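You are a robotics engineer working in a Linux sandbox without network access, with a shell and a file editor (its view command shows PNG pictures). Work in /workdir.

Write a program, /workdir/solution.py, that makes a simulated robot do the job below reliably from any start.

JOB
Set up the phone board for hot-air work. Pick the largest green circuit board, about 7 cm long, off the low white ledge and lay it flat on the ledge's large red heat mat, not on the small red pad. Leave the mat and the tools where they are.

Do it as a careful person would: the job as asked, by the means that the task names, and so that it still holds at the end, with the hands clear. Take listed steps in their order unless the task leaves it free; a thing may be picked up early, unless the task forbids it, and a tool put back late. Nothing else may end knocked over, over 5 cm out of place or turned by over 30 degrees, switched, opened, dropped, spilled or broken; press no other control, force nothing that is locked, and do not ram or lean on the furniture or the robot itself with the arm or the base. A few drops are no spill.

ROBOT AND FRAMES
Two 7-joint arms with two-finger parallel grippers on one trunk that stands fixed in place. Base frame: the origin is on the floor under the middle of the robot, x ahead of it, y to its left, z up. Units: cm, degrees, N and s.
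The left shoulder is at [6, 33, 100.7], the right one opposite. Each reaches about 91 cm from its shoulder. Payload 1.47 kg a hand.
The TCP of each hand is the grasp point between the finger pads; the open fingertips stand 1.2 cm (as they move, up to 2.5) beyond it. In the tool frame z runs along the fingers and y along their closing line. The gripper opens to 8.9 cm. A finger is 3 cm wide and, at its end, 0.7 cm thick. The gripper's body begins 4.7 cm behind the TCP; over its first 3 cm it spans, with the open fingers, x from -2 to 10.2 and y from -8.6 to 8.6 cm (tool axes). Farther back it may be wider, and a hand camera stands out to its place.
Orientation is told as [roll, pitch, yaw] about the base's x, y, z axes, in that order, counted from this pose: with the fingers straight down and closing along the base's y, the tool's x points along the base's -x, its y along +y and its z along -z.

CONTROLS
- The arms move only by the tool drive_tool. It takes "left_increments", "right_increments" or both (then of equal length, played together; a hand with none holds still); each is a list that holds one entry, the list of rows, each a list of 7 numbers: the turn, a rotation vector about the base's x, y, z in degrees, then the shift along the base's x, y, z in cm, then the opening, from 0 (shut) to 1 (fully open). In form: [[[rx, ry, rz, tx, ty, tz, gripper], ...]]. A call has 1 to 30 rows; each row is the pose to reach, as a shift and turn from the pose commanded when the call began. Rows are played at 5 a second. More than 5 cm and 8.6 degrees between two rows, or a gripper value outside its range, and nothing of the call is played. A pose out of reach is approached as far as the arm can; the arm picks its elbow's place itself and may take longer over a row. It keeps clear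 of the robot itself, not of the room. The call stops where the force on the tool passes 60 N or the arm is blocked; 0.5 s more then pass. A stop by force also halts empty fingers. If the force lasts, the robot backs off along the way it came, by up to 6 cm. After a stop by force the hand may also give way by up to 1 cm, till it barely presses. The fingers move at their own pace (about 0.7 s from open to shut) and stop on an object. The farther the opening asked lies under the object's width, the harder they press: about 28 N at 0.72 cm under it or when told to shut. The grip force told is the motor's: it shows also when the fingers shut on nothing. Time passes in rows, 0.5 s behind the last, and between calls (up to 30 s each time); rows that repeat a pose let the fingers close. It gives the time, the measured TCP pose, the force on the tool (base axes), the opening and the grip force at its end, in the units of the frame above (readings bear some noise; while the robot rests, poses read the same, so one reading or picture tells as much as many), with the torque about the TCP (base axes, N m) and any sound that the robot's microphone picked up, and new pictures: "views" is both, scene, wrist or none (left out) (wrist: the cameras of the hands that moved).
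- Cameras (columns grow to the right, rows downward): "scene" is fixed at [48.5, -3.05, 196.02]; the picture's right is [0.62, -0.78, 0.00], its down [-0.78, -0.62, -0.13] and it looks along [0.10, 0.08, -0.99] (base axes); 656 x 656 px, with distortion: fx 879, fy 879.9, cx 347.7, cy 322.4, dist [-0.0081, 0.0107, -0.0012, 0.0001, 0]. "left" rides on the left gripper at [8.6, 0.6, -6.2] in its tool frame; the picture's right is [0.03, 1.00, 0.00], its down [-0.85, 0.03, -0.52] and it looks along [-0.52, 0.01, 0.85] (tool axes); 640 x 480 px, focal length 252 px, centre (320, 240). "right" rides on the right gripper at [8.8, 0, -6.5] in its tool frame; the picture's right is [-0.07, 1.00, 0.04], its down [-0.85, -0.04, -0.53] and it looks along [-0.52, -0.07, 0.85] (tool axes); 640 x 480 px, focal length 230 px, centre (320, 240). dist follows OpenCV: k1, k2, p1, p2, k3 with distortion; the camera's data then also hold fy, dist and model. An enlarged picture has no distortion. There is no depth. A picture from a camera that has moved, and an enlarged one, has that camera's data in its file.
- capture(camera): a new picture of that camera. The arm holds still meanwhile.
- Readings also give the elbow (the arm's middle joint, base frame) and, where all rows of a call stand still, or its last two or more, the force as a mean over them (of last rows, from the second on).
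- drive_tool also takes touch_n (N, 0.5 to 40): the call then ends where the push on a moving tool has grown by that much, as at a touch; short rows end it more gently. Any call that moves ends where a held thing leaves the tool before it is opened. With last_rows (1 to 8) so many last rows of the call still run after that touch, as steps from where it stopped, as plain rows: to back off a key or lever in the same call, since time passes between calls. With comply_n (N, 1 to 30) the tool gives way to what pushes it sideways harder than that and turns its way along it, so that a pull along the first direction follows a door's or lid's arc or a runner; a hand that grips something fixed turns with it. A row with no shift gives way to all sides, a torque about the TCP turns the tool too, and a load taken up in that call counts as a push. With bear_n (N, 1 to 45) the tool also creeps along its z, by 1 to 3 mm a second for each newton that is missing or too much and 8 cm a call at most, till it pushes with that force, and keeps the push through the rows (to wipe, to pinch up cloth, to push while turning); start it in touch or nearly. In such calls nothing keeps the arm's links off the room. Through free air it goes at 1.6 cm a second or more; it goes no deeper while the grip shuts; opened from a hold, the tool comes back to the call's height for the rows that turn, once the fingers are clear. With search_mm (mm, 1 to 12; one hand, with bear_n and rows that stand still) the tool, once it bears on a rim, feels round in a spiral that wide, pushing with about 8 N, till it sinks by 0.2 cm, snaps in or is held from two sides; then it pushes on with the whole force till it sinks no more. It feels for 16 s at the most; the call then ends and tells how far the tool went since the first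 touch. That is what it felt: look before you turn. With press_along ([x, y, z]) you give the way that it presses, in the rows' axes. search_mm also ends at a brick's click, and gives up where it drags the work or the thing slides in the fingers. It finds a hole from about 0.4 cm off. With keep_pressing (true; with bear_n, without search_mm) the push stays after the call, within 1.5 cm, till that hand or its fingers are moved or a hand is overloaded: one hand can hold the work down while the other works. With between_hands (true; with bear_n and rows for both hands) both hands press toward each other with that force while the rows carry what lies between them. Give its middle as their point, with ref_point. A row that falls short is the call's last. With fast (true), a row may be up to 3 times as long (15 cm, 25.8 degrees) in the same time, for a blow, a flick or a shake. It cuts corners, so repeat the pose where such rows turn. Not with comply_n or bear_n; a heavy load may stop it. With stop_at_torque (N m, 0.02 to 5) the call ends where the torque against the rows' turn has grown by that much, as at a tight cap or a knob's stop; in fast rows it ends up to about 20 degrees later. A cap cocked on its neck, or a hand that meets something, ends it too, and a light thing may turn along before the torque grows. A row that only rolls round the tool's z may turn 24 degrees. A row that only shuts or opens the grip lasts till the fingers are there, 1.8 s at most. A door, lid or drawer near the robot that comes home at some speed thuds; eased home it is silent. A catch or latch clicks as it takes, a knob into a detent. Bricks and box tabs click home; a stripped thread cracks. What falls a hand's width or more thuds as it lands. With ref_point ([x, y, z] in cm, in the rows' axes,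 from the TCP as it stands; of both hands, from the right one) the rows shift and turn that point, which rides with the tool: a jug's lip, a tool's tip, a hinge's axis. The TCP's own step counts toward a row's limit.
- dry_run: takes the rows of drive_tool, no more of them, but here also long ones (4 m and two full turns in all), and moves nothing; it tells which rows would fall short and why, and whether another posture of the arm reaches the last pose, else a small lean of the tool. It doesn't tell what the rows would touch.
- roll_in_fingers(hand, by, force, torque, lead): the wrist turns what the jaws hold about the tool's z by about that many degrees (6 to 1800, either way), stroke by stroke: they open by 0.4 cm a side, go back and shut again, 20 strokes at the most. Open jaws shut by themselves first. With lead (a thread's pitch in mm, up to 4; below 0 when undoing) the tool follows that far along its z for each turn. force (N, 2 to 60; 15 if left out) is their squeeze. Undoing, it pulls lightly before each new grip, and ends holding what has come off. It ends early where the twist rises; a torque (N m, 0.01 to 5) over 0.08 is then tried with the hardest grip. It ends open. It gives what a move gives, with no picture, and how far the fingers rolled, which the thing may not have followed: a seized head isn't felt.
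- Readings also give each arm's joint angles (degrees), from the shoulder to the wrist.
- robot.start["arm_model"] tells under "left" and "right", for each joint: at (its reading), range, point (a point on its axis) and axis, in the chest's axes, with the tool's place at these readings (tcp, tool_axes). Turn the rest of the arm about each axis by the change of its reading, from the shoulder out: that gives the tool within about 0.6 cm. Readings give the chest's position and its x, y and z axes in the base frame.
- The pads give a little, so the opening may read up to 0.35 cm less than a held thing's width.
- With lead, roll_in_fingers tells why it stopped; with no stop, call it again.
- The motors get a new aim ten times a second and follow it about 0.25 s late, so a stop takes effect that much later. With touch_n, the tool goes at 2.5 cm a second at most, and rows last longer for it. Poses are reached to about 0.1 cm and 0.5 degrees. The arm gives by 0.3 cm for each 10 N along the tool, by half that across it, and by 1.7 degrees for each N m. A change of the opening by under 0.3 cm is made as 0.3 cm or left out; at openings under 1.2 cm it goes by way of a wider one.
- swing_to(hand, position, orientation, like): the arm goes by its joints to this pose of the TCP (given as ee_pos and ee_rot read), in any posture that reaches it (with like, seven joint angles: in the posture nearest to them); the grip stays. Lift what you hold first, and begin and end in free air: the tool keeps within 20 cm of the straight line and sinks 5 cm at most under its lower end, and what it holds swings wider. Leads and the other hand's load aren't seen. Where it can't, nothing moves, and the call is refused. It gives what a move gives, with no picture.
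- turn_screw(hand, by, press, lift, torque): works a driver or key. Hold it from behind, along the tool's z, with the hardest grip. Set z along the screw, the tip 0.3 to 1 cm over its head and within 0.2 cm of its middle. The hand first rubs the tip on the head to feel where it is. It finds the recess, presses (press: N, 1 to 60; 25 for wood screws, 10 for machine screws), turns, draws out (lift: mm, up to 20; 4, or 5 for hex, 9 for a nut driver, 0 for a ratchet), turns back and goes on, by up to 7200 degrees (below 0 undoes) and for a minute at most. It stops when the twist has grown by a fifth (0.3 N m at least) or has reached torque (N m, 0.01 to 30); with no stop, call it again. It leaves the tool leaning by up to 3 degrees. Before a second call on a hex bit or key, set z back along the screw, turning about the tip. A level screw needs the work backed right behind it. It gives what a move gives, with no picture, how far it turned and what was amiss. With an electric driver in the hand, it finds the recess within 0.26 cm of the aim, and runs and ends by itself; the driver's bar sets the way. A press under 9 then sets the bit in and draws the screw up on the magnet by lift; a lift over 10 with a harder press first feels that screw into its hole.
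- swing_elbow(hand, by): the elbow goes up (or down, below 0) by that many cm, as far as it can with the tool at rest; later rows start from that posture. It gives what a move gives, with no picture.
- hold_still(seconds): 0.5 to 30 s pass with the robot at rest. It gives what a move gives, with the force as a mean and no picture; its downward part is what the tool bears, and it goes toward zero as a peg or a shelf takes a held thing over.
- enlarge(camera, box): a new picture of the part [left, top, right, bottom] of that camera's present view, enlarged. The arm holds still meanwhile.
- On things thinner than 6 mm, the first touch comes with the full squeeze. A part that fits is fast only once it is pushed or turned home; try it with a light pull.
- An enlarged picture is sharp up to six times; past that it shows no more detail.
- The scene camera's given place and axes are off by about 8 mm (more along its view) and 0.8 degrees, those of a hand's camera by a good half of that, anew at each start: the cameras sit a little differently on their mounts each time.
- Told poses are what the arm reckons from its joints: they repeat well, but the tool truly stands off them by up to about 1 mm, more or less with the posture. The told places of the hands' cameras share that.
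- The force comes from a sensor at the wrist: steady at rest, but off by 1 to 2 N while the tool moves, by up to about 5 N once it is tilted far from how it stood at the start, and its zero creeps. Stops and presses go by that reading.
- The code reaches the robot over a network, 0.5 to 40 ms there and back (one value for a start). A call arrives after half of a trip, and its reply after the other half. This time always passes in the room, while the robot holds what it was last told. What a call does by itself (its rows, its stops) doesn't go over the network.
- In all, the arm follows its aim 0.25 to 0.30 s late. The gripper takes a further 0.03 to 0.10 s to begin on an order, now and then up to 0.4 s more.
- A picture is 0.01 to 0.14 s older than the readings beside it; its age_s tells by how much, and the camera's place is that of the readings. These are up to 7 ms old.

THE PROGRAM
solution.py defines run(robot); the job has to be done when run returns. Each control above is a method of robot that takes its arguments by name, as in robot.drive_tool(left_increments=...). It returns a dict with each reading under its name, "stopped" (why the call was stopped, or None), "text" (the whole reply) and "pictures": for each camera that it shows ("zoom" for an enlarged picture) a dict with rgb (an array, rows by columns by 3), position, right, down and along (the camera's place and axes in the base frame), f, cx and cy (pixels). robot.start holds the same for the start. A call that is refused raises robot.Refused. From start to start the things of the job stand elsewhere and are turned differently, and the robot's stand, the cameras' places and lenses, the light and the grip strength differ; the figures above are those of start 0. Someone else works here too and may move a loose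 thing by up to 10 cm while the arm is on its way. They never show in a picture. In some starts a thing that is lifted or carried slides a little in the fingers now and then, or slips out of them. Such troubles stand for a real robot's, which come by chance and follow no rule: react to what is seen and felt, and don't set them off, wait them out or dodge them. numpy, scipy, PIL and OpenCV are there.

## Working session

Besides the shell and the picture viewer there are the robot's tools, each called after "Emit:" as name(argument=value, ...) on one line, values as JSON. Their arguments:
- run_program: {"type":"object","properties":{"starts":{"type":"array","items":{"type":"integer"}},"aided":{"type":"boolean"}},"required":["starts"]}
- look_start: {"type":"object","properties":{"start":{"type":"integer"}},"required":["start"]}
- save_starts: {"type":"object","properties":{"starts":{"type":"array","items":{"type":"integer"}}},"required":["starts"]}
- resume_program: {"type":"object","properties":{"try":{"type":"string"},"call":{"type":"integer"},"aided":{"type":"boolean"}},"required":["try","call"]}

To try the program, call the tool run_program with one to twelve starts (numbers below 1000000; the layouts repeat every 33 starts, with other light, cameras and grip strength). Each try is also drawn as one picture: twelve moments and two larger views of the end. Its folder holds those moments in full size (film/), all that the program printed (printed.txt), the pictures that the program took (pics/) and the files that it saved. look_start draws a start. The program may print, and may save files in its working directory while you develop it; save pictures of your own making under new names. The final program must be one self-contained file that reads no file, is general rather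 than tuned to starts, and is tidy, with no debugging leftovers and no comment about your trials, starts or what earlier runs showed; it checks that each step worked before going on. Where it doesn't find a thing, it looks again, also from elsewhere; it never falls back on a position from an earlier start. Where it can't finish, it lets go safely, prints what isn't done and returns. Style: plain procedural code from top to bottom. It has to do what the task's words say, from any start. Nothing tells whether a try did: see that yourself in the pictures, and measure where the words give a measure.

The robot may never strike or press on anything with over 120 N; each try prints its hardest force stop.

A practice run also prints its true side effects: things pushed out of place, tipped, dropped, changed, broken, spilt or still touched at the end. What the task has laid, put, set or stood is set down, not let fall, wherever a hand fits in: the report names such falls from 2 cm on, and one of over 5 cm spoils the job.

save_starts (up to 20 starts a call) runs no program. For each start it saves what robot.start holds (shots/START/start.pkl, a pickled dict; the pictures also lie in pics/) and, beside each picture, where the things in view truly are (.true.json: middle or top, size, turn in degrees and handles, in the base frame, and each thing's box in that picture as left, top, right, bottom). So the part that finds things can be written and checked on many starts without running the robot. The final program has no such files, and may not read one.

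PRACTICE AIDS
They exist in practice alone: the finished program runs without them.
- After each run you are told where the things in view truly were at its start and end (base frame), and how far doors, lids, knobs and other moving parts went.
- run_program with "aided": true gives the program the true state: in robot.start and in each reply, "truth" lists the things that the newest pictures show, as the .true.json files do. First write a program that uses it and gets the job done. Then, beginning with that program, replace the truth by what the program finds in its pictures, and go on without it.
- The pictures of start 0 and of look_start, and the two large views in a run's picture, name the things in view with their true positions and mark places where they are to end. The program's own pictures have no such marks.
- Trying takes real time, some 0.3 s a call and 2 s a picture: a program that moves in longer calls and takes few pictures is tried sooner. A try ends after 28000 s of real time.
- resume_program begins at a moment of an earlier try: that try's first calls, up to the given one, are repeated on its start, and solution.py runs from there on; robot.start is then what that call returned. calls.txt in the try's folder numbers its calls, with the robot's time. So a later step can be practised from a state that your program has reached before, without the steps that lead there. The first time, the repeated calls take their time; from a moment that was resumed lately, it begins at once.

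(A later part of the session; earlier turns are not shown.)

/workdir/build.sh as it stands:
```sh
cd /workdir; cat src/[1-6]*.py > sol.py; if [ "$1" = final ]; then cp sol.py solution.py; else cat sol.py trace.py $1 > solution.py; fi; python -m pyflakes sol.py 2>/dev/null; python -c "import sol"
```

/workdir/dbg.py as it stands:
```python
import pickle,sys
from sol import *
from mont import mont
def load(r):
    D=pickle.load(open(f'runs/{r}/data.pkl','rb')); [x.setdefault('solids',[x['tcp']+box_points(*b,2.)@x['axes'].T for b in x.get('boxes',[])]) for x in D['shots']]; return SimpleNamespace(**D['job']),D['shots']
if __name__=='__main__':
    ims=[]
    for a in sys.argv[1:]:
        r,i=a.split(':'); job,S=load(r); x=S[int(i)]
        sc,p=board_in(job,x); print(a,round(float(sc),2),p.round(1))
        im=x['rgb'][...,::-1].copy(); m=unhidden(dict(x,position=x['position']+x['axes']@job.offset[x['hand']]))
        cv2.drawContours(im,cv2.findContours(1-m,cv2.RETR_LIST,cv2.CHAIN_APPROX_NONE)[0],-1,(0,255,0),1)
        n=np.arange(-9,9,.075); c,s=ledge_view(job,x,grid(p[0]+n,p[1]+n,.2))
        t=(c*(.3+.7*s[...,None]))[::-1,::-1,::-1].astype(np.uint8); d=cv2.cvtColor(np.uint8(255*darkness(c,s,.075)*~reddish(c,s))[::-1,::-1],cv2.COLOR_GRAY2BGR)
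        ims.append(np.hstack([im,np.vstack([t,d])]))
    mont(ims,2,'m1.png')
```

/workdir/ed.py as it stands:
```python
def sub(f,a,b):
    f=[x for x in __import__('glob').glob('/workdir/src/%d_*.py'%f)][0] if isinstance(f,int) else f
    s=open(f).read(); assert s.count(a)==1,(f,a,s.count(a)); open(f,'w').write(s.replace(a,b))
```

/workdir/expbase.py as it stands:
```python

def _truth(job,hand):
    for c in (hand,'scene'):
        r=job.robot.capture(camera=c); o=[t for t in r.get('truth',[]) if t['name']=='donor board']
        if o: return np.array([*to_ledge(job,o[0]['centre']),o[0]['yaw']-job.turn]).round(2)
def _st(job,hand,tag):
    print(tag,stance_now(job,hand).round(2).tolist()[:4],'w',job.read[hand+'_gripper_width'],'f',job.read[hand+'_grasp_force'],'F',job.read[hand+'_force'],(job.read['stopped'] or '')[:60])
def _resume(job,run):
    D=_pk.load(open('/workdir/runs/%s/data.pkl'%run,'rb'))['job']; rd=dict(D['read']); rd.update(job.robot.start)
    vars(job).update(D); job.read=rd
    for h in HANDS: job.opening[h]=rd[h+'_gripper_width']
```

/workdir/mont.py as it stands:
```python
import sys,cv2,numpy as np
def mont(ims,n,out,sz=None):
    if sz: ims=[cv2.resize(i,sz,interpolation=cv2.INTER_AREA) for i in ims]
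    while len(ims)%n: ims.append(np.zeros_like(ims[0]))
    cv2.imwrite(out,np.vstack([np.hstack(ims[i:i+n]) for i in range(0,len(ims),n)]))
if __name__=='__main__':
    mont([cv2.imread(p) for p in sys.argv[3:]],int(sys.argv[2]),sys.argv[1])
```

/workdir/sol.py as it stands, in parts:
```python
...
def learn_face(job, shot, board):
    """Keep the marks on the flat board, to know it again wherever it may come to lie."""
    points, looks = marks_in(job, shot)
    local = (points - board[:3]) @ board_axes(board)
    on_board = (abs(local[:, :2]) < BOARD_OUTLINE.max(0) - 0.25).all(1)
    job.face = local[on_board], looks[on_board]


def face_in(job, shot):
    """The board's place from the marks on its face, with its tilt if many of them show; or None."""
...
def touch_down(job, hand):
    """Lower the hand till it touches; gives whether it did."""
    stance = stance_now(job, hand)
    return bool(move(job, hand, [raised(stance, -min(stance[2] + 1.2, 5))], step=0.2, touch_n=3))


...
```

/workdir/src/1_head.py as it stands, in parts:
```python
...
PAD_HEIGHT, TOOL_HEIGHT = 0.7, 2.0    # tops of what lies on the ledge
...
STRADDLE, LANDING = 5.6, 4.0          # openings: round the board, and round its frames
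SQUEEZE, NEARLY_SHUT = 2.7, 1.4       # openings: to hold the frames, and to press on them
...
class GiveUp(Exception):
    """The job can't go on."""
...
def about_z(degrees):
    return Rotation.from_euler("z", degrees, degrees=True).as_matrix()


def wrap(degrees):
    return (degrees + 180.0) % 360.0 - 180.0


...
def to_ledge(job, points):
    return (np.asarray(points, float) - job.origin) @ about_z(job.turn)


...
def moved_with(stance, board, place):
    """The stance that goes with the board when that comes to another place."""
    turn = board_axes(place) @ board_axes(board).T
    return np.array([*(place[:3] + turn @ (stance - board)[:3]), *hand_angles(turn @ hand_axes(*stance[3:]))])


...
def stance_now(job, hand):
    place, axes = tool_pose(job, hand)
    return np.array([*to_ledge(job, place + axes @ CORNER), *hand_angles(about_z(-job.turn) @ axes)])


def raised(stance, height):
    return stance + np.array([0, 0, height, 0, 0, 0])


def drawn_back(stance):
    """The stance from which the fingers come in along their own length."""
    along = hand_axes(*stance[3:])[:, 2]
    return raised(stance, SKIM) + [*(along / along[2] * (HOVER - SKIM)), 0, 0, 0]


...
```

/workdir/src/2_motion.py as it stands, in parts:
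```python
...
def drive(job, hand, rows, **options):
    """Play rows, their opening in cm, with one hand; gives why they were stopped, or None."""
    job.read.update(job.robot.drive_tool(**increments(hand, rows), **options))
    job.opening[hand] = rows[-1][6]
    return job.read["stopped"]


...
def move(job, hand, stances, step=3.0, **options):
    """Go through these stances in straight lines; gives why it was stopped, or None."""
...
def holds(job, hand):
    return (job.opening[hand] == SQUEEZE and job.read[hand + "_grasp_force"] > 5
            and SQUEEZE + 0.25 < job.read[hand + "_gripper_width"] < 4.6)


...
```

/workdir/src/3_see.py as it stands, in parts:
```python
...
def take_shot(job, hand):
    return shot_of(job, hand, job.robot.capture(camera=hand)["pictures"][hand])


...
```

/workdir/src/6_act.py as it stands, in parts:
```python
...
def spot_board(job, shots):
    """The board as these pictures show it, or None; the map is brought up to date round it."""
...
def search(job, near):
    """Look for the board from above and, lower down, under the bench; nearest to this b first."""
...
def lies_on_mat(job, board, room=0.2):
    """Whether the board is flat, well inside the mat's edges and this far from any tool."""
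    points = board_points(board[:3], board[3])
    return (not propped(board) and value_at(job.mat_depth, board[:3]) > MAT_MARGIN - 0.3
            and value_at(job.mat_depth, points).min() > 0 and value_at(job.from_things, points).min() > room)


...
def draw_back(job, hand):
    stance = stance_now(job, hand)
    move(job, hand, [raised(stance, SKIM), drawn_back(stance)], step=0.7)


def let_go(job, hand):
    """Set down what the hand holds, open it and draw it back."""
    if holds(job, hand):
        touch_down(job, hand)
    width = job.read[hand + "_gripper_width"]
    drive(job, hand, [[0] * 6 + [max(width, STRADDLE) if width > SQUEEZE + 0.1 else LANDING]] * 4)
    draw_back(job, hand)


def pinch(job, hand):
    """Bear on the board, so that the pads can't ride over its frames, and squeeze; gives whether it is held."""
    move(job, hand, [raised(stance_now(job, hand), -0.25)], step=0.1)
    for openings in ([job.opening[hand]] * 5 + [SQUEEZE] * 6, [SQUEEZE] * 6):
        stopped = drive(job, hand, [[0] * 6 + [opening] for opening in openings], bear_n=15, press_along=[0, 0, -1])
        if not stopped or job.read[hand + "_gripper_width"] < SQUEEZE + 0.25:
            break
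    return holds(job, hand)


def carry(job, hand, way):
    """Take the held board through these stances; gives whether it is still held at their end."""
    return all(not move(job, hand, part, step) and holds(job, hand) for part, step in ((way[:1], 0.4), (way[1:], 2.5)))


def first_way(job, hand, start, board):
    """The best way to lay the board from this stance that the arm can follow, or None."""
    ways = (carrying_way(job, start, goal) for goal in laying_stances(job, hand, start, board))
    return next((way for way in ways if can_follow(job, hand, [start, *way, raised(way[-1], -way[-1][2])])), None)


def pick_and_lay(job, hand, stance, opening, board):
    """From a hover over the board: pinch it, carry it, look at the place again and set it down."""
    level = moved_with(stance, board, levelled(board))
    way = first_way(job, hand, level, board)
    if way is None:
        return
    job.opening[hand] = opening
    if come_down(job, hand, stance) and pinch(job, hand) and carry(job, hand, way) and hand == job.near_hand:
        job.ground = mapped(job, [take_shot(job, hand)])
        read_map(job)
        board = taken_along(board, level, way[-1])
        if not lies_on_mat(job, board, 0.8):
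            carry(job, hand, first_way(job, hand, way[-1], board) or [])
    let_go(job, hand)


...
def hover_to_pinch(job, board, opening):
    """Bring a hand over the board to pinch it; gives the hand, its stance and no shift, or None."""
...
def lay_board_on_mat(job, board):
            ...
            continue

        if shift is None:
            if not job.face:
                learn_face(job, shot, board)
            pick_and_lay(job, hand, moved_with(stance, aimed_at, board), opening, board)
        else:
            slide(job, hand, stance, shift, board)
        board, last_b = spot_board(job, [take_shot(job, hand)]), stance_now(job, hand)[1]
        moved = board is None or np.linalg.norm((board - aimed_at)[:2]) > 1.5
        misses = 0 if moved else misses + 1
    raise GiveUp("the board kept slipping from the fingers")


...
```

```bash
cd /workdir && for s in 1 4; do grep -v 'face_in\|board_in\|lies_on\|search' runs/028_start$s/log.txt | sed 's/: the force on the tool//; s/the held thing//; s/drive left -> //; s/, / /g; s/\.0\b//g' | cut -c1-120 | head -75; echo; done
```

```text
 21.4 survey 26 -> [3.5 -9.3 0 -6 0 0] z 73.00 turn 4 ends [-32.25  49.75] bench 16.5
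 34 hover_to_pinch [3.5 -9.3 0 -6 0 0] 4.00 -> (left [2.7 -9 0 -6 30 0] None) 
 39.1  chan w 4.00/4.00 f 0 at [2.85 -8.94 0.04] F [0. 0. 0.]
 43.4 None w 2.70/2.95 f 15.3 at [3.04 -9.21 0.13] F [-1.  3. 15.]
 43.4 pinch left -> False 
 50 hover_to_pinch [3.7 -9.6 -0 -6.2 0 -0] 5.60 -> (left [3 -9.4 0 -6.2 30 0] None) 
 54.2  chan w 5.60/5.63 f 0 at [2.99 -9.44 -0.28] F [0. 0. 0.]
 58.9 None w 2.70/3.20 f 16.1 at [3.23 -9.68 0.11] F [-3.  3. 15.]
 58.9 pinch left -> True 
 66.4 carry left [4][7.2 34.9 2.8 0 30 0] -> True f 15.9
 68.7 carry left [2][5.2 36.9 2.8 0 30 0] -> True f 16.1
 72.3  chan w 2.70/3.20 f 16.1 at [5.14 36.87 0.28] F [0. 0. 1.]
 83.7 hover_to_pinch [6 37.4 0 1.5 0 0] 4.00 -> (left [5.2 37.5 0 1.5 30 0] None) 
 87  chan w 4.00/3.96 f 0 at [5.19 37.52 0.13] F [0. 0. 0.]
 88.3 None w 4.00/3.96 f 0.1 at [5.19 37.53 0.12] F [-1.  0.  4.]
 91.5 None w 2.70/2.68 f 0.9 at [5.35 37.47 0.17] F [-3.  0. 14.]
 91.5 pinch left -> False 
 92.7 :  left the to w 2.70/2.65 f 0.1 at [5.14 37.54 0.99] F [ 0.  0. -0.]
=== trial 0 [14.2 34.8  0.3  1. ]
144.9 hover_to_pinch [14.3 34.9 0 0 0 0] 4.00 -> (left [12.7 35 0 0 40 0] None) 
149.7  chan w 4.00/3.96 f 0.1 at [12.67 34.74 0.23] F [-0.  0.  0.]
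154 None w 2.70/3.24 f 15.4 at [12.91 34.75 0.28] F [-2. -1. 15.]
154 pinch left -> True 
157.5 carry left [2][6.4 34.9 2.8 0 40 0] -> True f 15.3
159.6 carry left [2][4.4 34.9 2.8 0 40 0] -> True f 15.3
163  chan w 2.70/3.24 f 15.4 at [4.38 34.89 0.26] F [0. 0. 0.]
175.2 hover_to_pinch [6.1 35 0 -1.5 0 0] 4.00 -> (left [5.3 35.1 0 -1.5 30 0] None) 
178.5  chan w 4.00/4.03 f 0.1 at [5.2 35.18 0.2] F [0. 1. 1.]
179.9 None w 4.00/4.03 f 0 at [5.21 35.16 0.16] F [-1.  1.  4.]
182.8 None w 2.70/3.24 f 15.7 at [5.33 35.06 0.26] F [-2.  0. 15.]
182.8 pinch left -> True 
=== trial 1 [  7.2  19.4   1.4 -21. ]
193.6 hover_to_pinch [7.3 19.5 1.3 -21.6 -1.3 -1.7] 4.00 -> (left [6.6 19.9 1.3 -24.4 31.3 3.2] None) 
198.6  chan w 4.00/4.00 f 0.3 at [6.6 19.83 0.9] F [0. 0. 1.]
200 None w 4.00/4.03 f 0.1 at [6.6 19.87 0.86] F [0. 0. 4.]
202.9 None w 2.70/3.64 f 26.9 at [6.83 19.86 0.89] F [-0.  2. 15.]
202.9 pinch left -> True 
207.4 carry left [4][7.2 34.9 2.8 0 30 0] -> True f 26.5
210  chan w 2.70/3.60 f 27.4 at [7.22 34.88 1.15] F [-0.  1.  0.]
221 hover_to_pinch [8 35 0 -1.5 0 0] 4.00 -> (left [7.2 35.2 0 -1.5 30 0] None) 
224.4  chan w 4.00/3.96 f 0 at [7.24 35.27 0.23] F [0. 1. 1.]
225.7 None w 4.00/3.96 f 0.4 at [7.26 35.23 0.18] F [-1.  1.  4.]
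228.7 None w 2.70/3.24 f 16 at [7.32 35.11 0.26] F [-2.  0. 14.]
228.7 pinch left -> True 
234.5 :  left the to w 2.70/2.65 f 0.1 at [6.43 5.55 2.75] F [0. 0. 0.]
=== trial 2 [ 6.7  6.9  1.2 -6. ]
244.4 hover_to_pinch [6.8 6.8 1.3 -6.5 -8.8 -21.1] 4.00 -> (left [6 7 1.1 -26.8 52.5 26.6] None) 
249.1  chan w 4.00/4.03 f 0.1 at [5.92 7.15 0.75] F [0. 0. 1.]
250.4 None w 4.00/4.03 f 0.1 at [5.93 7.14 0.73] F [-1.  1.  5.]
253.6 None w 2.70/3.40 f 21.2 at [6.11 7.14 0.66] F [-2.  5. 14.]
253.6 pinch left -> True 
268.8 carry left [4][8.2 34.9 2.8 0 40 0] -> True f 21.4
271.4  chan w 2.70/3.40 f 21.6 at [8.23 34.96 1.34] F [0. 0. 0.]
283 hover_to_pinch [9.1 35.3 0 3 0 0] 4.00 -> (left [8.3 35.4 0 3 30 0] None) 
286.4  chan w 4.00/4.03 f 0.2 at [8.25 35.46 0.23] F [-0.  0.  1.]
287.8 None w 4.00/4.03 f 0.2 at [8.27 35.43 0.19] F [-1.  1.  4.]
290.7 None w 2.70/3.24 f 15.5 at [8.38 35.26 0.26] F [-4.  1. 16.]
290.7 pinch left -> True 
=== trial 3 [ 7.3 17.6  0.8  3. ]
304.1 hover_to_pinch [7.3 17.8 0.8 2.5 3.5 17.2] 4.00 -> (left [6.5 17.9 0.9 32.3 31.2 -34.9] None) 
308.5  chan w 4.00/4.00 f 0.1 at [6.4 17.65 0.66] F [0. 1. 2.]
309.8 None w 4.00/4.09 f 0.6 at [6.42 17.66 0.62] F [-1.  0.  6.]
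312.8 None w 2.70/3.73 f 25.6 at [6.61 17.64 0.73] F [-2.  2. 14.]
312.8 pinch left -> True 
330 carry left [4][8.2 34.9 2.8 0 30 0] -> True f 25
333.4  chan w 2.70/3.67 f 24.8 at [8.17 34.92 0.34] F [0. 0. 0.]
339.5 hover_to_pinch [7.7 33.8 3.4 0.4 -2.2 4.9] 4.00 -> (left [6.9 33.9 3.4 8.3 32.6 -9.2] None) 
342.7 hover_to_pinch [2.2 31.1 0 -1.5 0 0] 4.00 -> None 
347.6 hover_to_slide [2.2 31.1 0 -1.5 0 0] -> (left [2.5 30 0.2 0 45 0] [3 -4.5 0]) 
351.4  chan w 1.40/1.37 f 0.1 at [2.58 30.05 0.43] F [-0.  0.  1.]
354.6 None w 1.40/1.37 f 0.3 at [4.04 27.85 0.39] F [-1.  2.  4.]
357.8 None w 1.40/1.37 f 0 at [5.55 25.6 0.4] F [-0.  2.  3.]
363.6 hover_to_pinch [5.1 26.9 0 -6 0 0] 4.00 -> (left [4.3 27.1 0 -6 30 0] None) 
367.8  chan w 4.00/3.96 f 0 at [4.29 26.85 0.21] F [-0.  1.  1.]
369.1 None w 4.00/4.00 f 0.1 at [4.31 26.83 0.17] F [-0.  1.  4.]

 20.3 survey 26 -> [4.6 -14.3 0 -16.5 0 0] z 72.60 turn 3 ends [-37.75  44.  ] bench 16.6
 33.7 hover_to_pinch [4.6 -14.3 0 -16.5 0 0] 4.00 -> (left [3.9 -14 0 -16.5 30 -0] None) 
 38.7  chan w 4.00/4.00 f 0 at [3.67 -14.12 0.01] F [0. 0. 0.]
 43 None w 2.70/3.24 f 16 at [3.86 -14.62 0.07] F [ 0. -0. 14.]
 43 pinch left -> True 
 47 :  left the to w 2.70/2.56 f 0 at [6.53 -4.11 2.78] F [-0.  0.  0.]
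 47 carry left [4][8.2 25.4 2.8 0 30 0] -> False f 0
 52.9 hover_to_pinch [7.6 -9.3 0 -16.4 -0 -0] 4.00 -> (left [6.9 -8.9 0 -16.4 30 0] None) 
 57.1  chan w 4.00/3.96 f 0.5 at [6.9 -8.95 0.04] F [-0.  0.  1.]
 61.4 None w 2.70/3.24 f 16.5 at [7.19 -9.27 0.08] F [-1.  1. 14.]
 61.4 pinch left -> True 
 67.5 :  left the to w 2.70/3.60 f 0 at [8.22 25.46 2.83] F [ 0.  0. -0.]
 67.5 carry left [4][8.2 25.4 2.8 0 30 0] -> False f 0
 77.5 hover_to_pinch [8.7 25.6 0 0.4 0 0] 4.00 -> (left [7.9 25.8 0 0.4 30 0] None) 
 80.7  chan w 4.00/4.00 f 0.1 at [7.89 25.74 0.24] F [-0.  0.  1.]
 82 None w 4.00/4.00 f 0.9 at [7.91 25.7 0.19] F [-1.  0.  4.]
 84.8 None w 2.70/3.24 f 15.5 at [7.96 25.67 0.29] F [-5.  1. 16.]
 84.8 pinch left -> True 
 86.6 :  left the to w 2.70/2.60 f 0.1 at [7.88 25.8 2.11] F [ 0. -0. -0.]
=== trial 0 [ 8.2 26.   0.3  1. ]
106.3 hover_to_pinch [8.4 26.1 0 1.5 0 0] 4.00 -> (left [7.6 26.2 0 1.5 30 0] None) 
109.5  chan w 4.00/3.96 f 0 at [7.58 26.24 0.23] F [0. 0. 1.]
110.9 None w 4.00/4.00 f 0.3 at [7.59 26.22 0.18] F [-1.  1.  4.]
113.8 None w 2.70/3.24 f 15.3 at [7.62 26.16 0.3] F [-4. -1. 16.]
113.8 pinch left -> True 
=== trial 1 [ 7.2 16.7  1.  28. ]
126.5 hover_to_pinch [7.3 16.5 1 27 -0.2 -18.8] 4.00 -> (left [6.5 16.3 0.9 -1.9 35.1 34] None) 
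130.8  chan w 4.00/4.04 f 0.1 at [6.5 16.4 0.89] F [0. 0. 1.]
132.1 None w 4.00/4.04 f 0.1 at [6.51 16.46 0.81] F [-0.  0.  4.]
134  pass w 2.70/2.12 f 0.1 at [6.4 16.63 0.93] F [-4.  0.  6.]
134 pinch left -> False 
141.2 hover_to_pinch [7.4 16.6 0.9 39.1 -0.1 -17.5] 5.60 -> (left [6.7 16.2 0.8 11.6 34.5 32.2] None) 
145.4  chan w 5.60/5.56 f 0.1 at [6.66 16.15 0.94] F [ 0. -0.  1.]
146.8 None w 5.60/5.60 f 0.1 at [6.65 16.2 0.84] F [-1.  0.  4.]
149.7 None w 2.70/2.60 f 5.8 at [6.66 16.18 0.86] F [-5.  2. 14.]
149.7 pinch left -> False 
155.9 hover_to_pinch [7.9 16.3 0.9 44.5 0.3 -18.2] 4.00 -> (left [7.2 15.8 0.9 15.9 34.4 33.5] None) 
160.1  chan w 4.00/4.00 f 0.1 at [7.23 15.85 0.94] F [-0.  0.  1.]
161.4 None w 4.00/4.04 f 0.2 at [7.2 15.87 0.86] F [-1.  0.  5.]
164.4 None w 2.70/3.64 f 21.8 at [7.11 15.99 0.78] F [-7.  3. 17.]
164.4 pinch left -> True 
168.3 :  left the to w 2.70/2.68 f 0.5 at [7.43 15.73 1.13] F [-0. -0.  2.]
168.3 carry left [4][7.2 26.1 2.8 20 30 0] -> False f 0.5
176.4 hover_to_slide [8.2 15.6 1 45.2 0 -22.7] -> (left [7.2 16.6 0.6 0 45 0] [-1.5 3.8 0]) 
180.1  chan w 1.40/1.40 f 0 at [7.15 16.59 1.09] F [-0.  0.  1.]
182.6 None w 1.40/1.40 f 0 at [6.43 18.53 0.29] F [-0. -0.  0.]
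185.2 None w 1.40/1.40 f 0.5 at [5.85 19.95 0.22] F [ 3. -4.  4.]
191.4 hover_to_pinch [8.1 15.8 1 45.1 0.1 -20.7] 4.00 -> (left [7.4 15.3 1 13.6 35.9 37.2] None) 
195.7  chan w 4.00/4.04 f 0.3 at [7.47 15.27 1.03] F [0. 0. 2.]
197.1 None w 4.00/4.04 f 1.1 at [7.48 15.28 0.94] F [-1.  0.  5.]
199.8 None w 2.70/3.68 f 26.9 at [7.39 15.36 0.89] F [-6.  2. 16.]
199.8 pinch left -> True 
219.2 carry left [4][7.2 26.1 2.8 20 30 0] -> True f 26.5
222.7  chan w 2.70/3.68 f 27.2 at [7.2 26.14 0.32] F [-0. -0.  0.]
233 hover_to_pinch [8.1 26.1 0 20.1 0 0] 4.00 -> (left [7.3 26 0 20.1 30 0] None) 
236.2  chan w 4.00/3.96 f 0.2 at [7.27 25.97 0.27] F [0. 0. 0.]
237.5 None w 4.00/4.00 f 1.1 at [7.27 25.92 0.19] F [-1.  0.  5.]
240.8 None w 2.70/3.24 f 17 at [7.34 25.97 0.29] F [-4.  1. 14.]
240.8 pinch left -> True 
244.9 :  left the to w 2.70/2.68 f 0.1 at [6.86 9.88 2.53] F [ 0.  0. -0.]
=== trial 2 [ 6.7 14.2  1.2 30. ]
251.7 hover_to_pinch [6.8 14 1.1 29.6 -6 -15.8] 4.00 -> (left [6.1 13.8 1 7.7 39.1 25.4] None) 
256.1  chan w 4.00/4.20 f 4.6 at [5.95 13.86 0.91] F [0. 0. 0.]
257.6 :  left the to w 4.00/3.96 f 0.3 at [5.9 13.92 0.81] F [-1.  0.  2.]
260.5 None w 2.70/3.93 f 27.5 at [5.96 13.89 0.77] F [-4.  0. 14.]
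260.5 pinch left -> True 
273.6 :  left the to w 2.70/2.83 f 0 at [6.81 26.1 2.76] F [-1. -0.  0.]
273.6 carry left [4][7.2 26.1 2.8 20 30 0] -> False f 0
284 hover_to_pinch [7.2 23.9 0 30.1 0 0] 4.00 -> (left [6.5 23.6 0 30.1 30 0] None) 
287.3  chan w 4.00/4.16 f 3.9 at [6.47 23.64 0.25] F [-0. -0.  0.]
288.6 :  left the to w 4.00/4.04 f 0.9 at [6.49 23.64 0.2] F [-1. -2.  4.]
291.6 None w 2.70/3.24 f 18.4 at [6.53 23.64 0.3] F [-3. -2. 15.]
291.6 pinch left -> True 
296.5 :  left the to w 2.70/2.64 f 0 at [6.58 13.53 2.78] F [ 0. -0.  0.]
=== trial 3 [  7.   13.9   1.3 -26. ]
```

```bash
cd /workdir && cat > t11.py <<'EOF'
from dbg import *
job,S=load('028_start1')
ims=[]
for i,s in enumerate(S):
    if 15<i<40:
        b=face_in(job,s)
        if b is not None and b[2]>2:
            print(i,b.round(1), len(s['solids']))
            if len(s['solids'])==11: ims+= [S[i-1]['rgb'],s['rgb']]
job,S=load('026_start19'); ims+=[S[7]['rgb'],S[8]['rgb']]
mont([cv2.resize(im[150:400,170:470,::-1],None,fx=2,fy=2,interpolation=cv2.INTER_CUBIC) for im in ims],2,'m1.png')
EOF
python t11.py
```

```text
37 [ 7.7 33.8  3.4  0.4 -2.2  4.9] 11
```

View /workdir/m1.png

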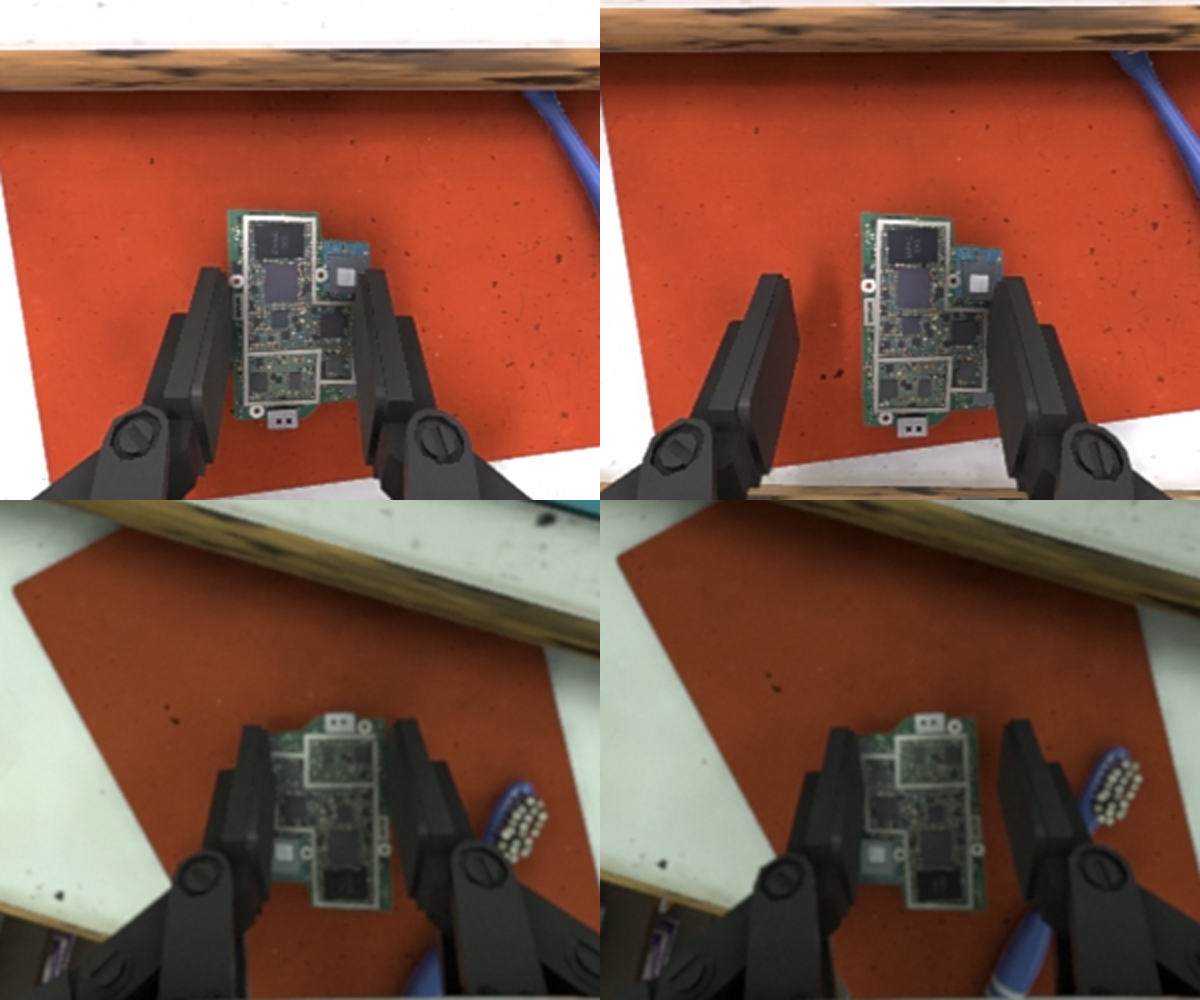

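```bash
cd /workdir && awk '{print substr($0,1,90)}' runs/026_start19/calls.txt | sed -n 36,48p; awk '{print substr($0,1,90)}' runs/028_start1/calls.txt | grep -E ' 33[0-9]\.'
```

```text
36 63.9 s drive_tool
37 66.3 s drive_tool
38 71.9 s drive_tool
39 71.9 s capture
40 75.4 s drive_tool
41 77.0 s drive_tool
42 79.0 s drive_tool
43 79.0 s capture
44 80.1 s dry_run
45 82.3 s drive_tool
46 82.3 s capture
47 83.4 s dry_run
48 86.0 s drive_tool
210 330.0 s drive_tool
211 330.0 s capture
212 333.4 s drive_tool
213 335.0 s drive_tool
214 336.9 s drive_tool
215 336.9 s capture
216 337.6 s dry_run
217 339.5 s drive_tool
218 339.5 s capture
```

```bash
cd /workdir && cat expbase.py > exp11.py && cat >> exp11.py <<'EOF'
def get_bearings(job):
    _resume(job,'028_start1' if job.read['time']>200 else '026_start19')
def lay_board_on_mat(job,b):
    h='left'
    def rel(tag):
        r=job.robot.capture(camera=h); t=[t for t in r['truth'] if t['name']=='donor board'][0]
        print(tag,stance_now(job,h).round(2)[:3],to_ledge(job,t['centre']).round(1),t['yaw'],t['tilt'],job.read[h+'_gripper_width'],job.read[h+'_force'])
    rel('start'); job.opening[h]=5.6
    touch_down(job,h); st=stance_now(job,h); rel('down')
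    def up(tag): rel(tag); move(job,h,[raised(st,1)],.5); rel(' up')
    up('plain')
    touch_down(job,h); drive(job,h,[[0]*6+[7.0]]*4); up('wider'); job.opening[h]=5.6
    touch_down(job,h); move(job,h,[st+[1,0,0,0,0,0],st-[1,0,0,0,0,0],st],.5); up('rub')
    B=np.array([*st[:3],st[3],0,0.])
    for tilt in ([12,0],[-12,0],[0,12],[0,-12]):
        move(job,h,[raised(moved_with(st,B,B+[0,0,0,0,*tilt]),1.5)]); touch_down(job,h); up(str(tilt))
EOF
sh build.sh exp11.py
```

```text
(no output)
```

Emit:
resume_program(try="028_start1", call=214, aided=true)

```text
start 1: the program ran to its end; ended at 392 s after 38 calls; force stops 0; side effects: the hand isn't clear of donor board; picture: runs/029_start1/film.png
truly, at the start (base frame, cm): donor board middle [57.5, -5.2, 73.1], turned -1.0 degrees; worn heat mat top [59.3, 35.5, 73.1], turned -90.0 degrees; warmer dial middle [75.7, 0.3, 83.5], turned to 0.0 degrees (shut 0.0, open 270.0); warmer power switch middle [75.9, 4.8, 83.6], turned to -0.0 degrees (shut 0.0, open 24.0); UV curing lamp middle [80.4, -22.5, 82.8], turned -85.0 degrees; opened phone middle [71.3, 8.1, 78.8], turned -85.0 degrees; blue port board middle [71.6, 31.3, 78.7], turned -29.0 degrees; old toothbrush middle [61.9, 28.2, 73.8], turned -127.0 degrees; clear wrapper film middle [66.7, 4.8, 73.1], its own corners [[62.8, 7.2, 73.6], [64.8, 0.5, 72.9], [70.7, 2.3, 72.9], [68.7, 8.9, 73.7]], 100% lying open; charger power switch middle [87.5, -7.7, 80.3], turned to -0.0 degrees (shut 0.0, open 24.0); SIM reader flex cable middle [72.4, 28.4, 79.4], turned 46.0 degrees; precision screwdriver middle [59.2, 8.7, 73.8], turned -146.0 degrees; camera bracket middle [77.8, 42.1, 78.9], turned -69.0 degrees; screen warmer middle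 [87.1, 6.5, 83.7], turned -85.0 degrees; light sensor board middle [80.3, 40.0, 78.7], turned -55.0 degrees; scratched circuit board middle [81.0, -35.1, 78.5], turned -97.0 degrees
truly, at the end (base frame, cm): donor board middle [58.7, 37.9, 73.3], turned 4.0 degrees; worn heat mat top [59.3, 35.6, 73.1], turned -90.0 degrees; old toothbrush middle [62.7, 27.3, 73.8], turned -143.0 degrees; blue port board middle [71.6, 31.3, 78.7], turned -29.0 degrees; SIM reader flex cable middle [72.4, 28.4, 79.4], turned 46.0 degrees; camera bracket middle [77.8, 42.1, 78.9], turned -69.0 degrees; light sensor board middle [80.3, 40.0, 78.7], turned -55.0 degrees; used paper wipe middle [80.4, 45.9, 78.8], its own corners [[77.7, 48.4, 78.7], [80.4, 42.1, 78.7], [83.2, 43.3, 78.7], [80.5, 49.6, 78.7]], 100% lying open; display label card middle [79.2, 26.4, 78.7], turned -17.0 degrees; black SIM tray middle [81.8, 30.0, 78.8], turned 2.0 degrees; blue SIM tray middle [83.6, 33.1, 78.8], turned -8.0 degrees; cracked screen glass middle [79.9, 53.9, 79.3], turned 15.0 degrees; silicone repair mat middle [84.5, 40.2, 78.6], turned -85.0 degrees; red laminating pad middle [66.7, 13.4, 73.2], turned -64.0 degrees; antenna flex cable middle [85.9, 42.6, 78.7], turned -26.0 degrees; white loudspeaker middle [85.1, 29.9, 78.8], turned -1.0 degrees
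truly, parts that move: warmer dial turns from 0 (shut) to 270 (open) degrees: 0 at the start, 0 to 0 on the way, 0 at the end; warmer power switch turns from 0 (shut) to 24 (open) degrees: -0 at the start, -0 to -0 on the way, -0 at the end; charger power switch turns from 0 (shut) to 24 (open) degrees: -0 at the start, -0 to -0 on the way, -0 at the end
start [ 7.08 34.93  3.18] [ 7.7 33.7  3.6] 5.0 6 5.56 [0.2, 0.5, 0.0]
down [7.090e+00 3.493e+01 2.000e-02] [ 7.7 33.7  0.3] 5.0 0 5.56 [0.0, 0.6, 0.8]
plain [7.090e+00 3.493e+01 2.000e-02] [ 7.7 33.7  0.3] 5.0 0 5.56 [0.0, 0.6, 0.8]
 up [ 7.04 34.89  1.01] [ 7.7 33.7  0.3] 5.0 0 5.56 [0.2, 0.4, 0.1]
wider [7.090e+00 3.492e+01 3.000e-02] [ 7.7 33.7  0.3] 5.0 0 6.97 [0.1, 0.5, 0.2]
 up [ 7.06 34.92  1.02] [ 7.7 33.7  0.3] 5.0 0 6.97 [-0.1, 0.5, 0.1]
rub [ 7.04 34.94  0.04] [ 7.7 33.7  0.3] 5.0 0 5.56 [0.0, 0.4, 0.3]
 up [ 7.12 34.94  0.93] [ 7.7 33.7  0.3] 5.0 0 5.56 [0.3, 0.5, -0.3]
[12, 0] [ 7.06 34.9  -0.  ] [ 7.7 33.7  0.3] 5.0 0 5.56 [0.0, 1.0, 0.9]
 up [ 7.07 34.97  0.99] [ 7.7 33.7  0.3] 5.0 0 5.56 [0.2, 0.5, 0.1]
[-12, 0] [ 7.1  34.94  0.05] [ 7.8 33.7  0.3] 4.0 0 5.56 [0.2, 0.3, 0.7]
 up [ 7.12 34.95  0.97] [ 7.8 33.7  0.3] 4.0 0 5.56 [0.0, 0.5, 0.2]
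[0, 12] [ 7.09 34.86  0.7 ] [ 7.8 33.7  0.3] 4.0 0 5.56 [0.2, 0.8, 1.7]
 up [ 7.04 35.    1.03] [ 7.8 33.7  0.3] 4.0 0 5.56 [0.2, 0.5, -0.2]
[0, -12] [ 7.16 34.9   0.61] [ 7.8 33.7  0.3] 4.0 0 5.6 [-0.5, 0.4, 1.3]
 up [ 7.08 34.88  1.  ] [ 7.8 33.7  0.3] 4.0 0 5.56 [0.0, 0.3, -0.1]
The board lies flat on the large red mat.
```

Emit:
resume_program(try="026_start19", call=42, aided=true)

```text
start 19: the program ran to its end; ended at 135 s after 38 calls; force stops 0; side effects: the hand isn't clear of donor board; donor board was let fall 2 cm into its place; picture: runs/030_start19/film.png
truly, at the start (base frame, cm): donor board middle [57.5, -27.9, 72.5], turned -172.0 degrees; worn heat mat top [62.9, 21.2, 72.6], turned -154.0 degrees; old toothbrush middle [57.4, 15.7, 73.3], turned 169.0 degrees; blue port board middle [75.3, 12.5, 78.2], turned -38.0 degrees; SIM reader flex cable middle [75.8, 9.4, 78.3], turned 38.0 degrees; precision screwdriver middle [59.5, -7.9, 73.3], turned -155.0 degrees; warmer dial middle [74.4, -18.8, 83.0], turned to 0.0 degrees (shut 0.0, open 270.0); camera bracket middle [83.3, 22.2, 78.4], turned -78.0 degrees; buzzer module middle [81.4, 32.9, 78.4], turned -79.0 degrees; warmer power switch middle [75.3, -14.3, 83.1], turned to -0.0 degrees (shut 0.0, open 24.0); clear wrapper film middle [66.3, -12.9, 72.6], its own corners [[62.7, -9.9, 73.1], [63.7, -16.8, 72.4], [69.8, -15.9, 72.4], [68.9, -9.1, 73.1]], 100% lying open; opened phone middle [71.4, -10.4, 78.3], turned -94.0 degrees; light sensor board middle [85.3, 19.7, 78.2], turned -64.0 degrees; display label card middle [82.1, 6.5, 78.2], turned -26.0 degrees; UV curing lamp middle [75.4, -42.0, 82.3], turned -94.0 degrees; used paper wipe middle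 [86.4, 25.5, 78.3], its own corners [[84.1, 28.4, 78.2], [85.8, 21.8, 78.2], [88.7, 22.5, 78.2], [87.1, 29.2, 78.2]], 100% lying open
truly, at the end (base frame, cm): donor board middle [63.6, 21.6, 72.8], turned -166.0 degrees; worn heat mat top [63.0, 21.1, 72.6], turned -154.0 degrees; old toothbrush middle [57.6, 15.6, 73.3], turned 169.0 degrees; blue port board middle [75.3, 12.5, 78.2], turned -38.0 degrees; SIM reader flex cable middle [75.8, 9.4, 78.3], turned 38.0 degrees; camera bracket middle [83.3, 22.2, 78.4], turned -78.0 degrees; light sensor board middle [85.3, 19.7, 78.2], turned -64.0 degrees; display label card middle [82.1, 6.5, 78.2], turned -26.0 degrees; black SIM tray middle [85.2, 9.6, 78.2], turned -7.0 degrees; blue SIM tray middle [87.5, 12.3, 78.2], turned -17.0 degrees; silicone repair mat middle [89.5, 19.2, 78.1], turned -94.0 degrees; red laminating pad middle [67.6, -4.0, 72.7], turned -73.0 degrees; white loudspeaker middle [88.4, 9.0, 78.3], turned -10.0 degrees; screen protector pack middle [91.3, 15.8, 78.7], turned -39.0 degrees; vibration motor middle [88.9, 7.4, 78.3], turned 4.0 degrees; charging board middle [90.5, 10.5, 78.2], turned -68.0 degrees
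truly, parts that move: warmer dial turns from 0 (shut) to 270 (open) degrees: 0 at the start, 0 to 0 on the way, 0 at the end; warmer power switch turns from 0 (shut) to 24 (open) degrees: -0 at the start, -0 to -0 on the way, -0 at the end; charger power switch turns from 0 (shut) to 24 (open) degrees: -0 at the start, -0 to -0 on the way, -0 at the end
start [ 8.6  26.46  3.12] [ 7.6 26.6  3.3] -164.0 1 4.21 [0.0, 0.2, -0.3]
down [ 8.7  26.45  0.1 ] [ 7.4 27.2  0.4] -164.0 0 5.6 [-0.2, 0.4, 0.8]
plain [ 8.7  26.45  0.1 ] [ 7.4 27.2  0.4] -164.0 0 5.6 [-0.2, 0.4, 0.8]
 up [ 8.63 26.44  1.1 ] [ 7.4 27.2  0.4] -164.0 0 5.6 [-0.1, 0.2, -0.2]
wider [ 8.68 26.45  0.1 ] [ 7.4 27.2  0.4] -164.0 0 6.99 [-0.3, 0.1, 0.1]
 up [ 8.68 26.44  1.08] [ 7.4 27.2  0.4] -164.0 0 6.99 [-0.3, 0.3, 0.2]
rub [ 8.69 26.46  0.08] [ 7.9 27.2  0.4] -166.0 0 5.6 [-0.1, 0.0, 0.4]
 up [ 8.67 26.37  1.18] [ 7.9 27.2  0.4] -166.0 0 5.6 [0.0, 0.1, 0.0]
[12, 0] [ 8.73 26.47  0.09] [ 7.9 27.2  0.4] -166.0 0 5.6 [-0.3, 0.0, 0.6]
 up [ 8.66 26.46  1.05] [ 7.9 27.2  0.4] -166.0 0 5.6 [-0.1, -0.1, 0.0]
[-12, 0] [ 8.76 26.42  0.13] [ 7.9 27.2  0.4] -166.0 0 5.6 [-0.5, 0.2, 0.7]
 up [ 8.68 26.48  1.11] [ 7.9 27.2  0.4] -166.0 0 5.6 [-0.3, 0.2, 0.0]
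[0, 12] [ 8.73 26.44  0.67] [ 7.9 27.2  0.4] -166.0 0 5.6 [-0.3, 0.5, 1.4]
 up [ 8.69 26.48  1.07] [ 7.9 27.2  0.4] -166.0 0 5.6 [-0.4, 0.2, -0.3]
[0, -12] [ 8.71 26.42  0.75] [ 7.9 27.2  0.4] -166.0 0 5.6 [-0.5, -0.1, 0.4]
 up [ 8.69 26.43  1.09] [ 7.9 27.1  0.4] -166.0 0 5.6 [-0.3, 0.0, 0.2]
The board lies flat on the large red mat.
```

```bash
cd /workdir && cat > e.py <<'EOF'
from ed import sub
s=open('src/6_act.py').read()
a=s.index('def let_go'); b=s.index('def first_way')
s=s[:a]+'''def let_go(job, hand):
    """Set down what the hand holds and open it. A second touch frees a board that clings to a pad."""
    held, width = holds(job, hand), job.read[hand + "_gripper_width"]
    if held:
        touch_down(job, hand)
    drive(job, hand, [[0] * 6 + [STRADDLE if held else max(LANDING, width + 0.3)]] * 4)
    if held:
        touch_down(job, hand)
    draw_back(job, hand)


def look_back(job, hand):
    """The board as the hand that has just left it sees it; if it still hangs on a finger, it is set down first."""
    for _ in range(4):
        board = spot_board(job, [take_shot(job, hand)])
        if board is None or board[2] < TOOL_HEIGHT + 0.3:
            return board
        touch_down(job, hand)
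        let_go(job, hand)
    raise GiveUp("the board clings to the fingers")


def pinch(job, hand):
    """Bear on the board, so that the pads can't ride over its frames, and squeeze; gives whether it is held."""
    for openings in ([job.opening[hand]] * 5 + [SQUEEZE] * 6, [SQUEEZE] * 6):
        stopped = drive(job, hand, [[0] * 6 + [opening] for opening in openings], bear_n=15, press_along=[0, 0, -1])
        if not stopped or job.read[hand + "_gripper_width"] < SQUEEZE + 0.15:
            break
    return holds(job, hand)


def carry(job, hand, way):
    """Lift the held board and take it through these stances; gives whether it is still held at their end."""
    lift = stance_now(job, hand)
    lift[2] = way[0][2]
    return all(not move(job, hand, part, step) and holds(job, hand) for part, step in (([lift], 0.5), (way, 2.5)))


'''+s[b:]
open('src/6_act.py','w').write(s)
sub(6,'''        if not lies_on_mat(job, board, 0.8):
            carry(job, hand, first_way(job, hand, way[-1], board) or [])''','''        way = not lies_on_mat(job, board, 0.8) and first_way(job, hand, way[-1], board)
        if way:
            carry(job, hand, way)''')
sub(6,'board, last_b = spot_board(job, [take_shot(job, hand)]), stance_now','board, last_b = look_back(job, hand), stance_now')
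sub(2,'SQUEEZE + 0.25 <','SQUEEZE + 0.15 <')
EOF
python e.py; cat expbase.py > exp12.py; cat >> exp12.py <<'EOF'
def trial(job,hand,mode,bear,cmd,ey,home):
    b=spot_board(job,[take_shot(job,hand)]); _S.clear()
    if b is None: b=search(job,home[1])
    h=wrap(2*(b[3]-home[3]))/2+home[3]
    st=np.array([*([*b[:2],0]+about_z(b[3])@[-.8,.15+ey,0]),h,30,0]); job.opening[hand]=w0=4.0
    move(job,hand,[drawn_back(st),raised(st,.6)],1); touch_down(job,hand); z=stance_now(job,hand)[2]
    B=dict(bear_n=bear,press_along=[0,0,-1])
    R=lambda:'%.2f:%.0f'%(job.read[hand+'_gripper_width'],job.read[hand+'_grasp_force'])
    out=['%s b%d c%.2f y%.1f z%.2f |'%(mode,bear,cmd,ey,z)]
    for k in range(2):
        first=[w0]*5+([3.65]*2+[3.3]*2+[3.0]*2*(cmd<2.75) if mode=='step' else [])
        q=drive(job,hand,[[0]*6+[w] for w in first*(k==0)+[cmd]*6],**B)
        out+=[R()+('!'+q[q.find(')')+25:][:5] if q else '')]
        if not q or job.read[hand+'_gripper_width']<2.85: break
    held=lambda:job.read[hand+'_grasp_force']>3 and job.read[hand+'_gripper_width']>2.8
    ok=False
    if held():
        move(job,hand,[raised(st,1.0)],step=.5); out+=[R()]; ok=held()
        if ok: move(job,hand,[raised(home,1)],step=2); out+=[R()]
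    out+=['OK' if held() else 'SLIP' if ok else 'FAIL']
    job.opening[hand]=SQUEEZE; let_go(job,hand)
    t=_truth(job,hand)
    if t[2]>1: out+=['CLING']; touch_down(job,hand); let_go(job,hand)
    print(*out,file=open('exp.txt','a'))
def lay_board_on_mat(job,board):
    for k in range(2):
        hand,st,_=hover_to_pinch(job,board,STRADDLE); shot=take_shot(job,hand); board=spot_board(job,[shot])
    learn_face(job,shot,board); home=st.copy(); home[0]=np.clip(home[0],6,9)
    for t in TRIALS: trial(job,hand,*t,home)
TRIALS=[(m,b,c,y) for y in (0,.15,-.15) for m,c in (('dir',2.7),('step',2.68),('step',2.9)) for b in (11,15,20)]
EOF
sh build.sh exp12.py
```

```text
(no output)
```

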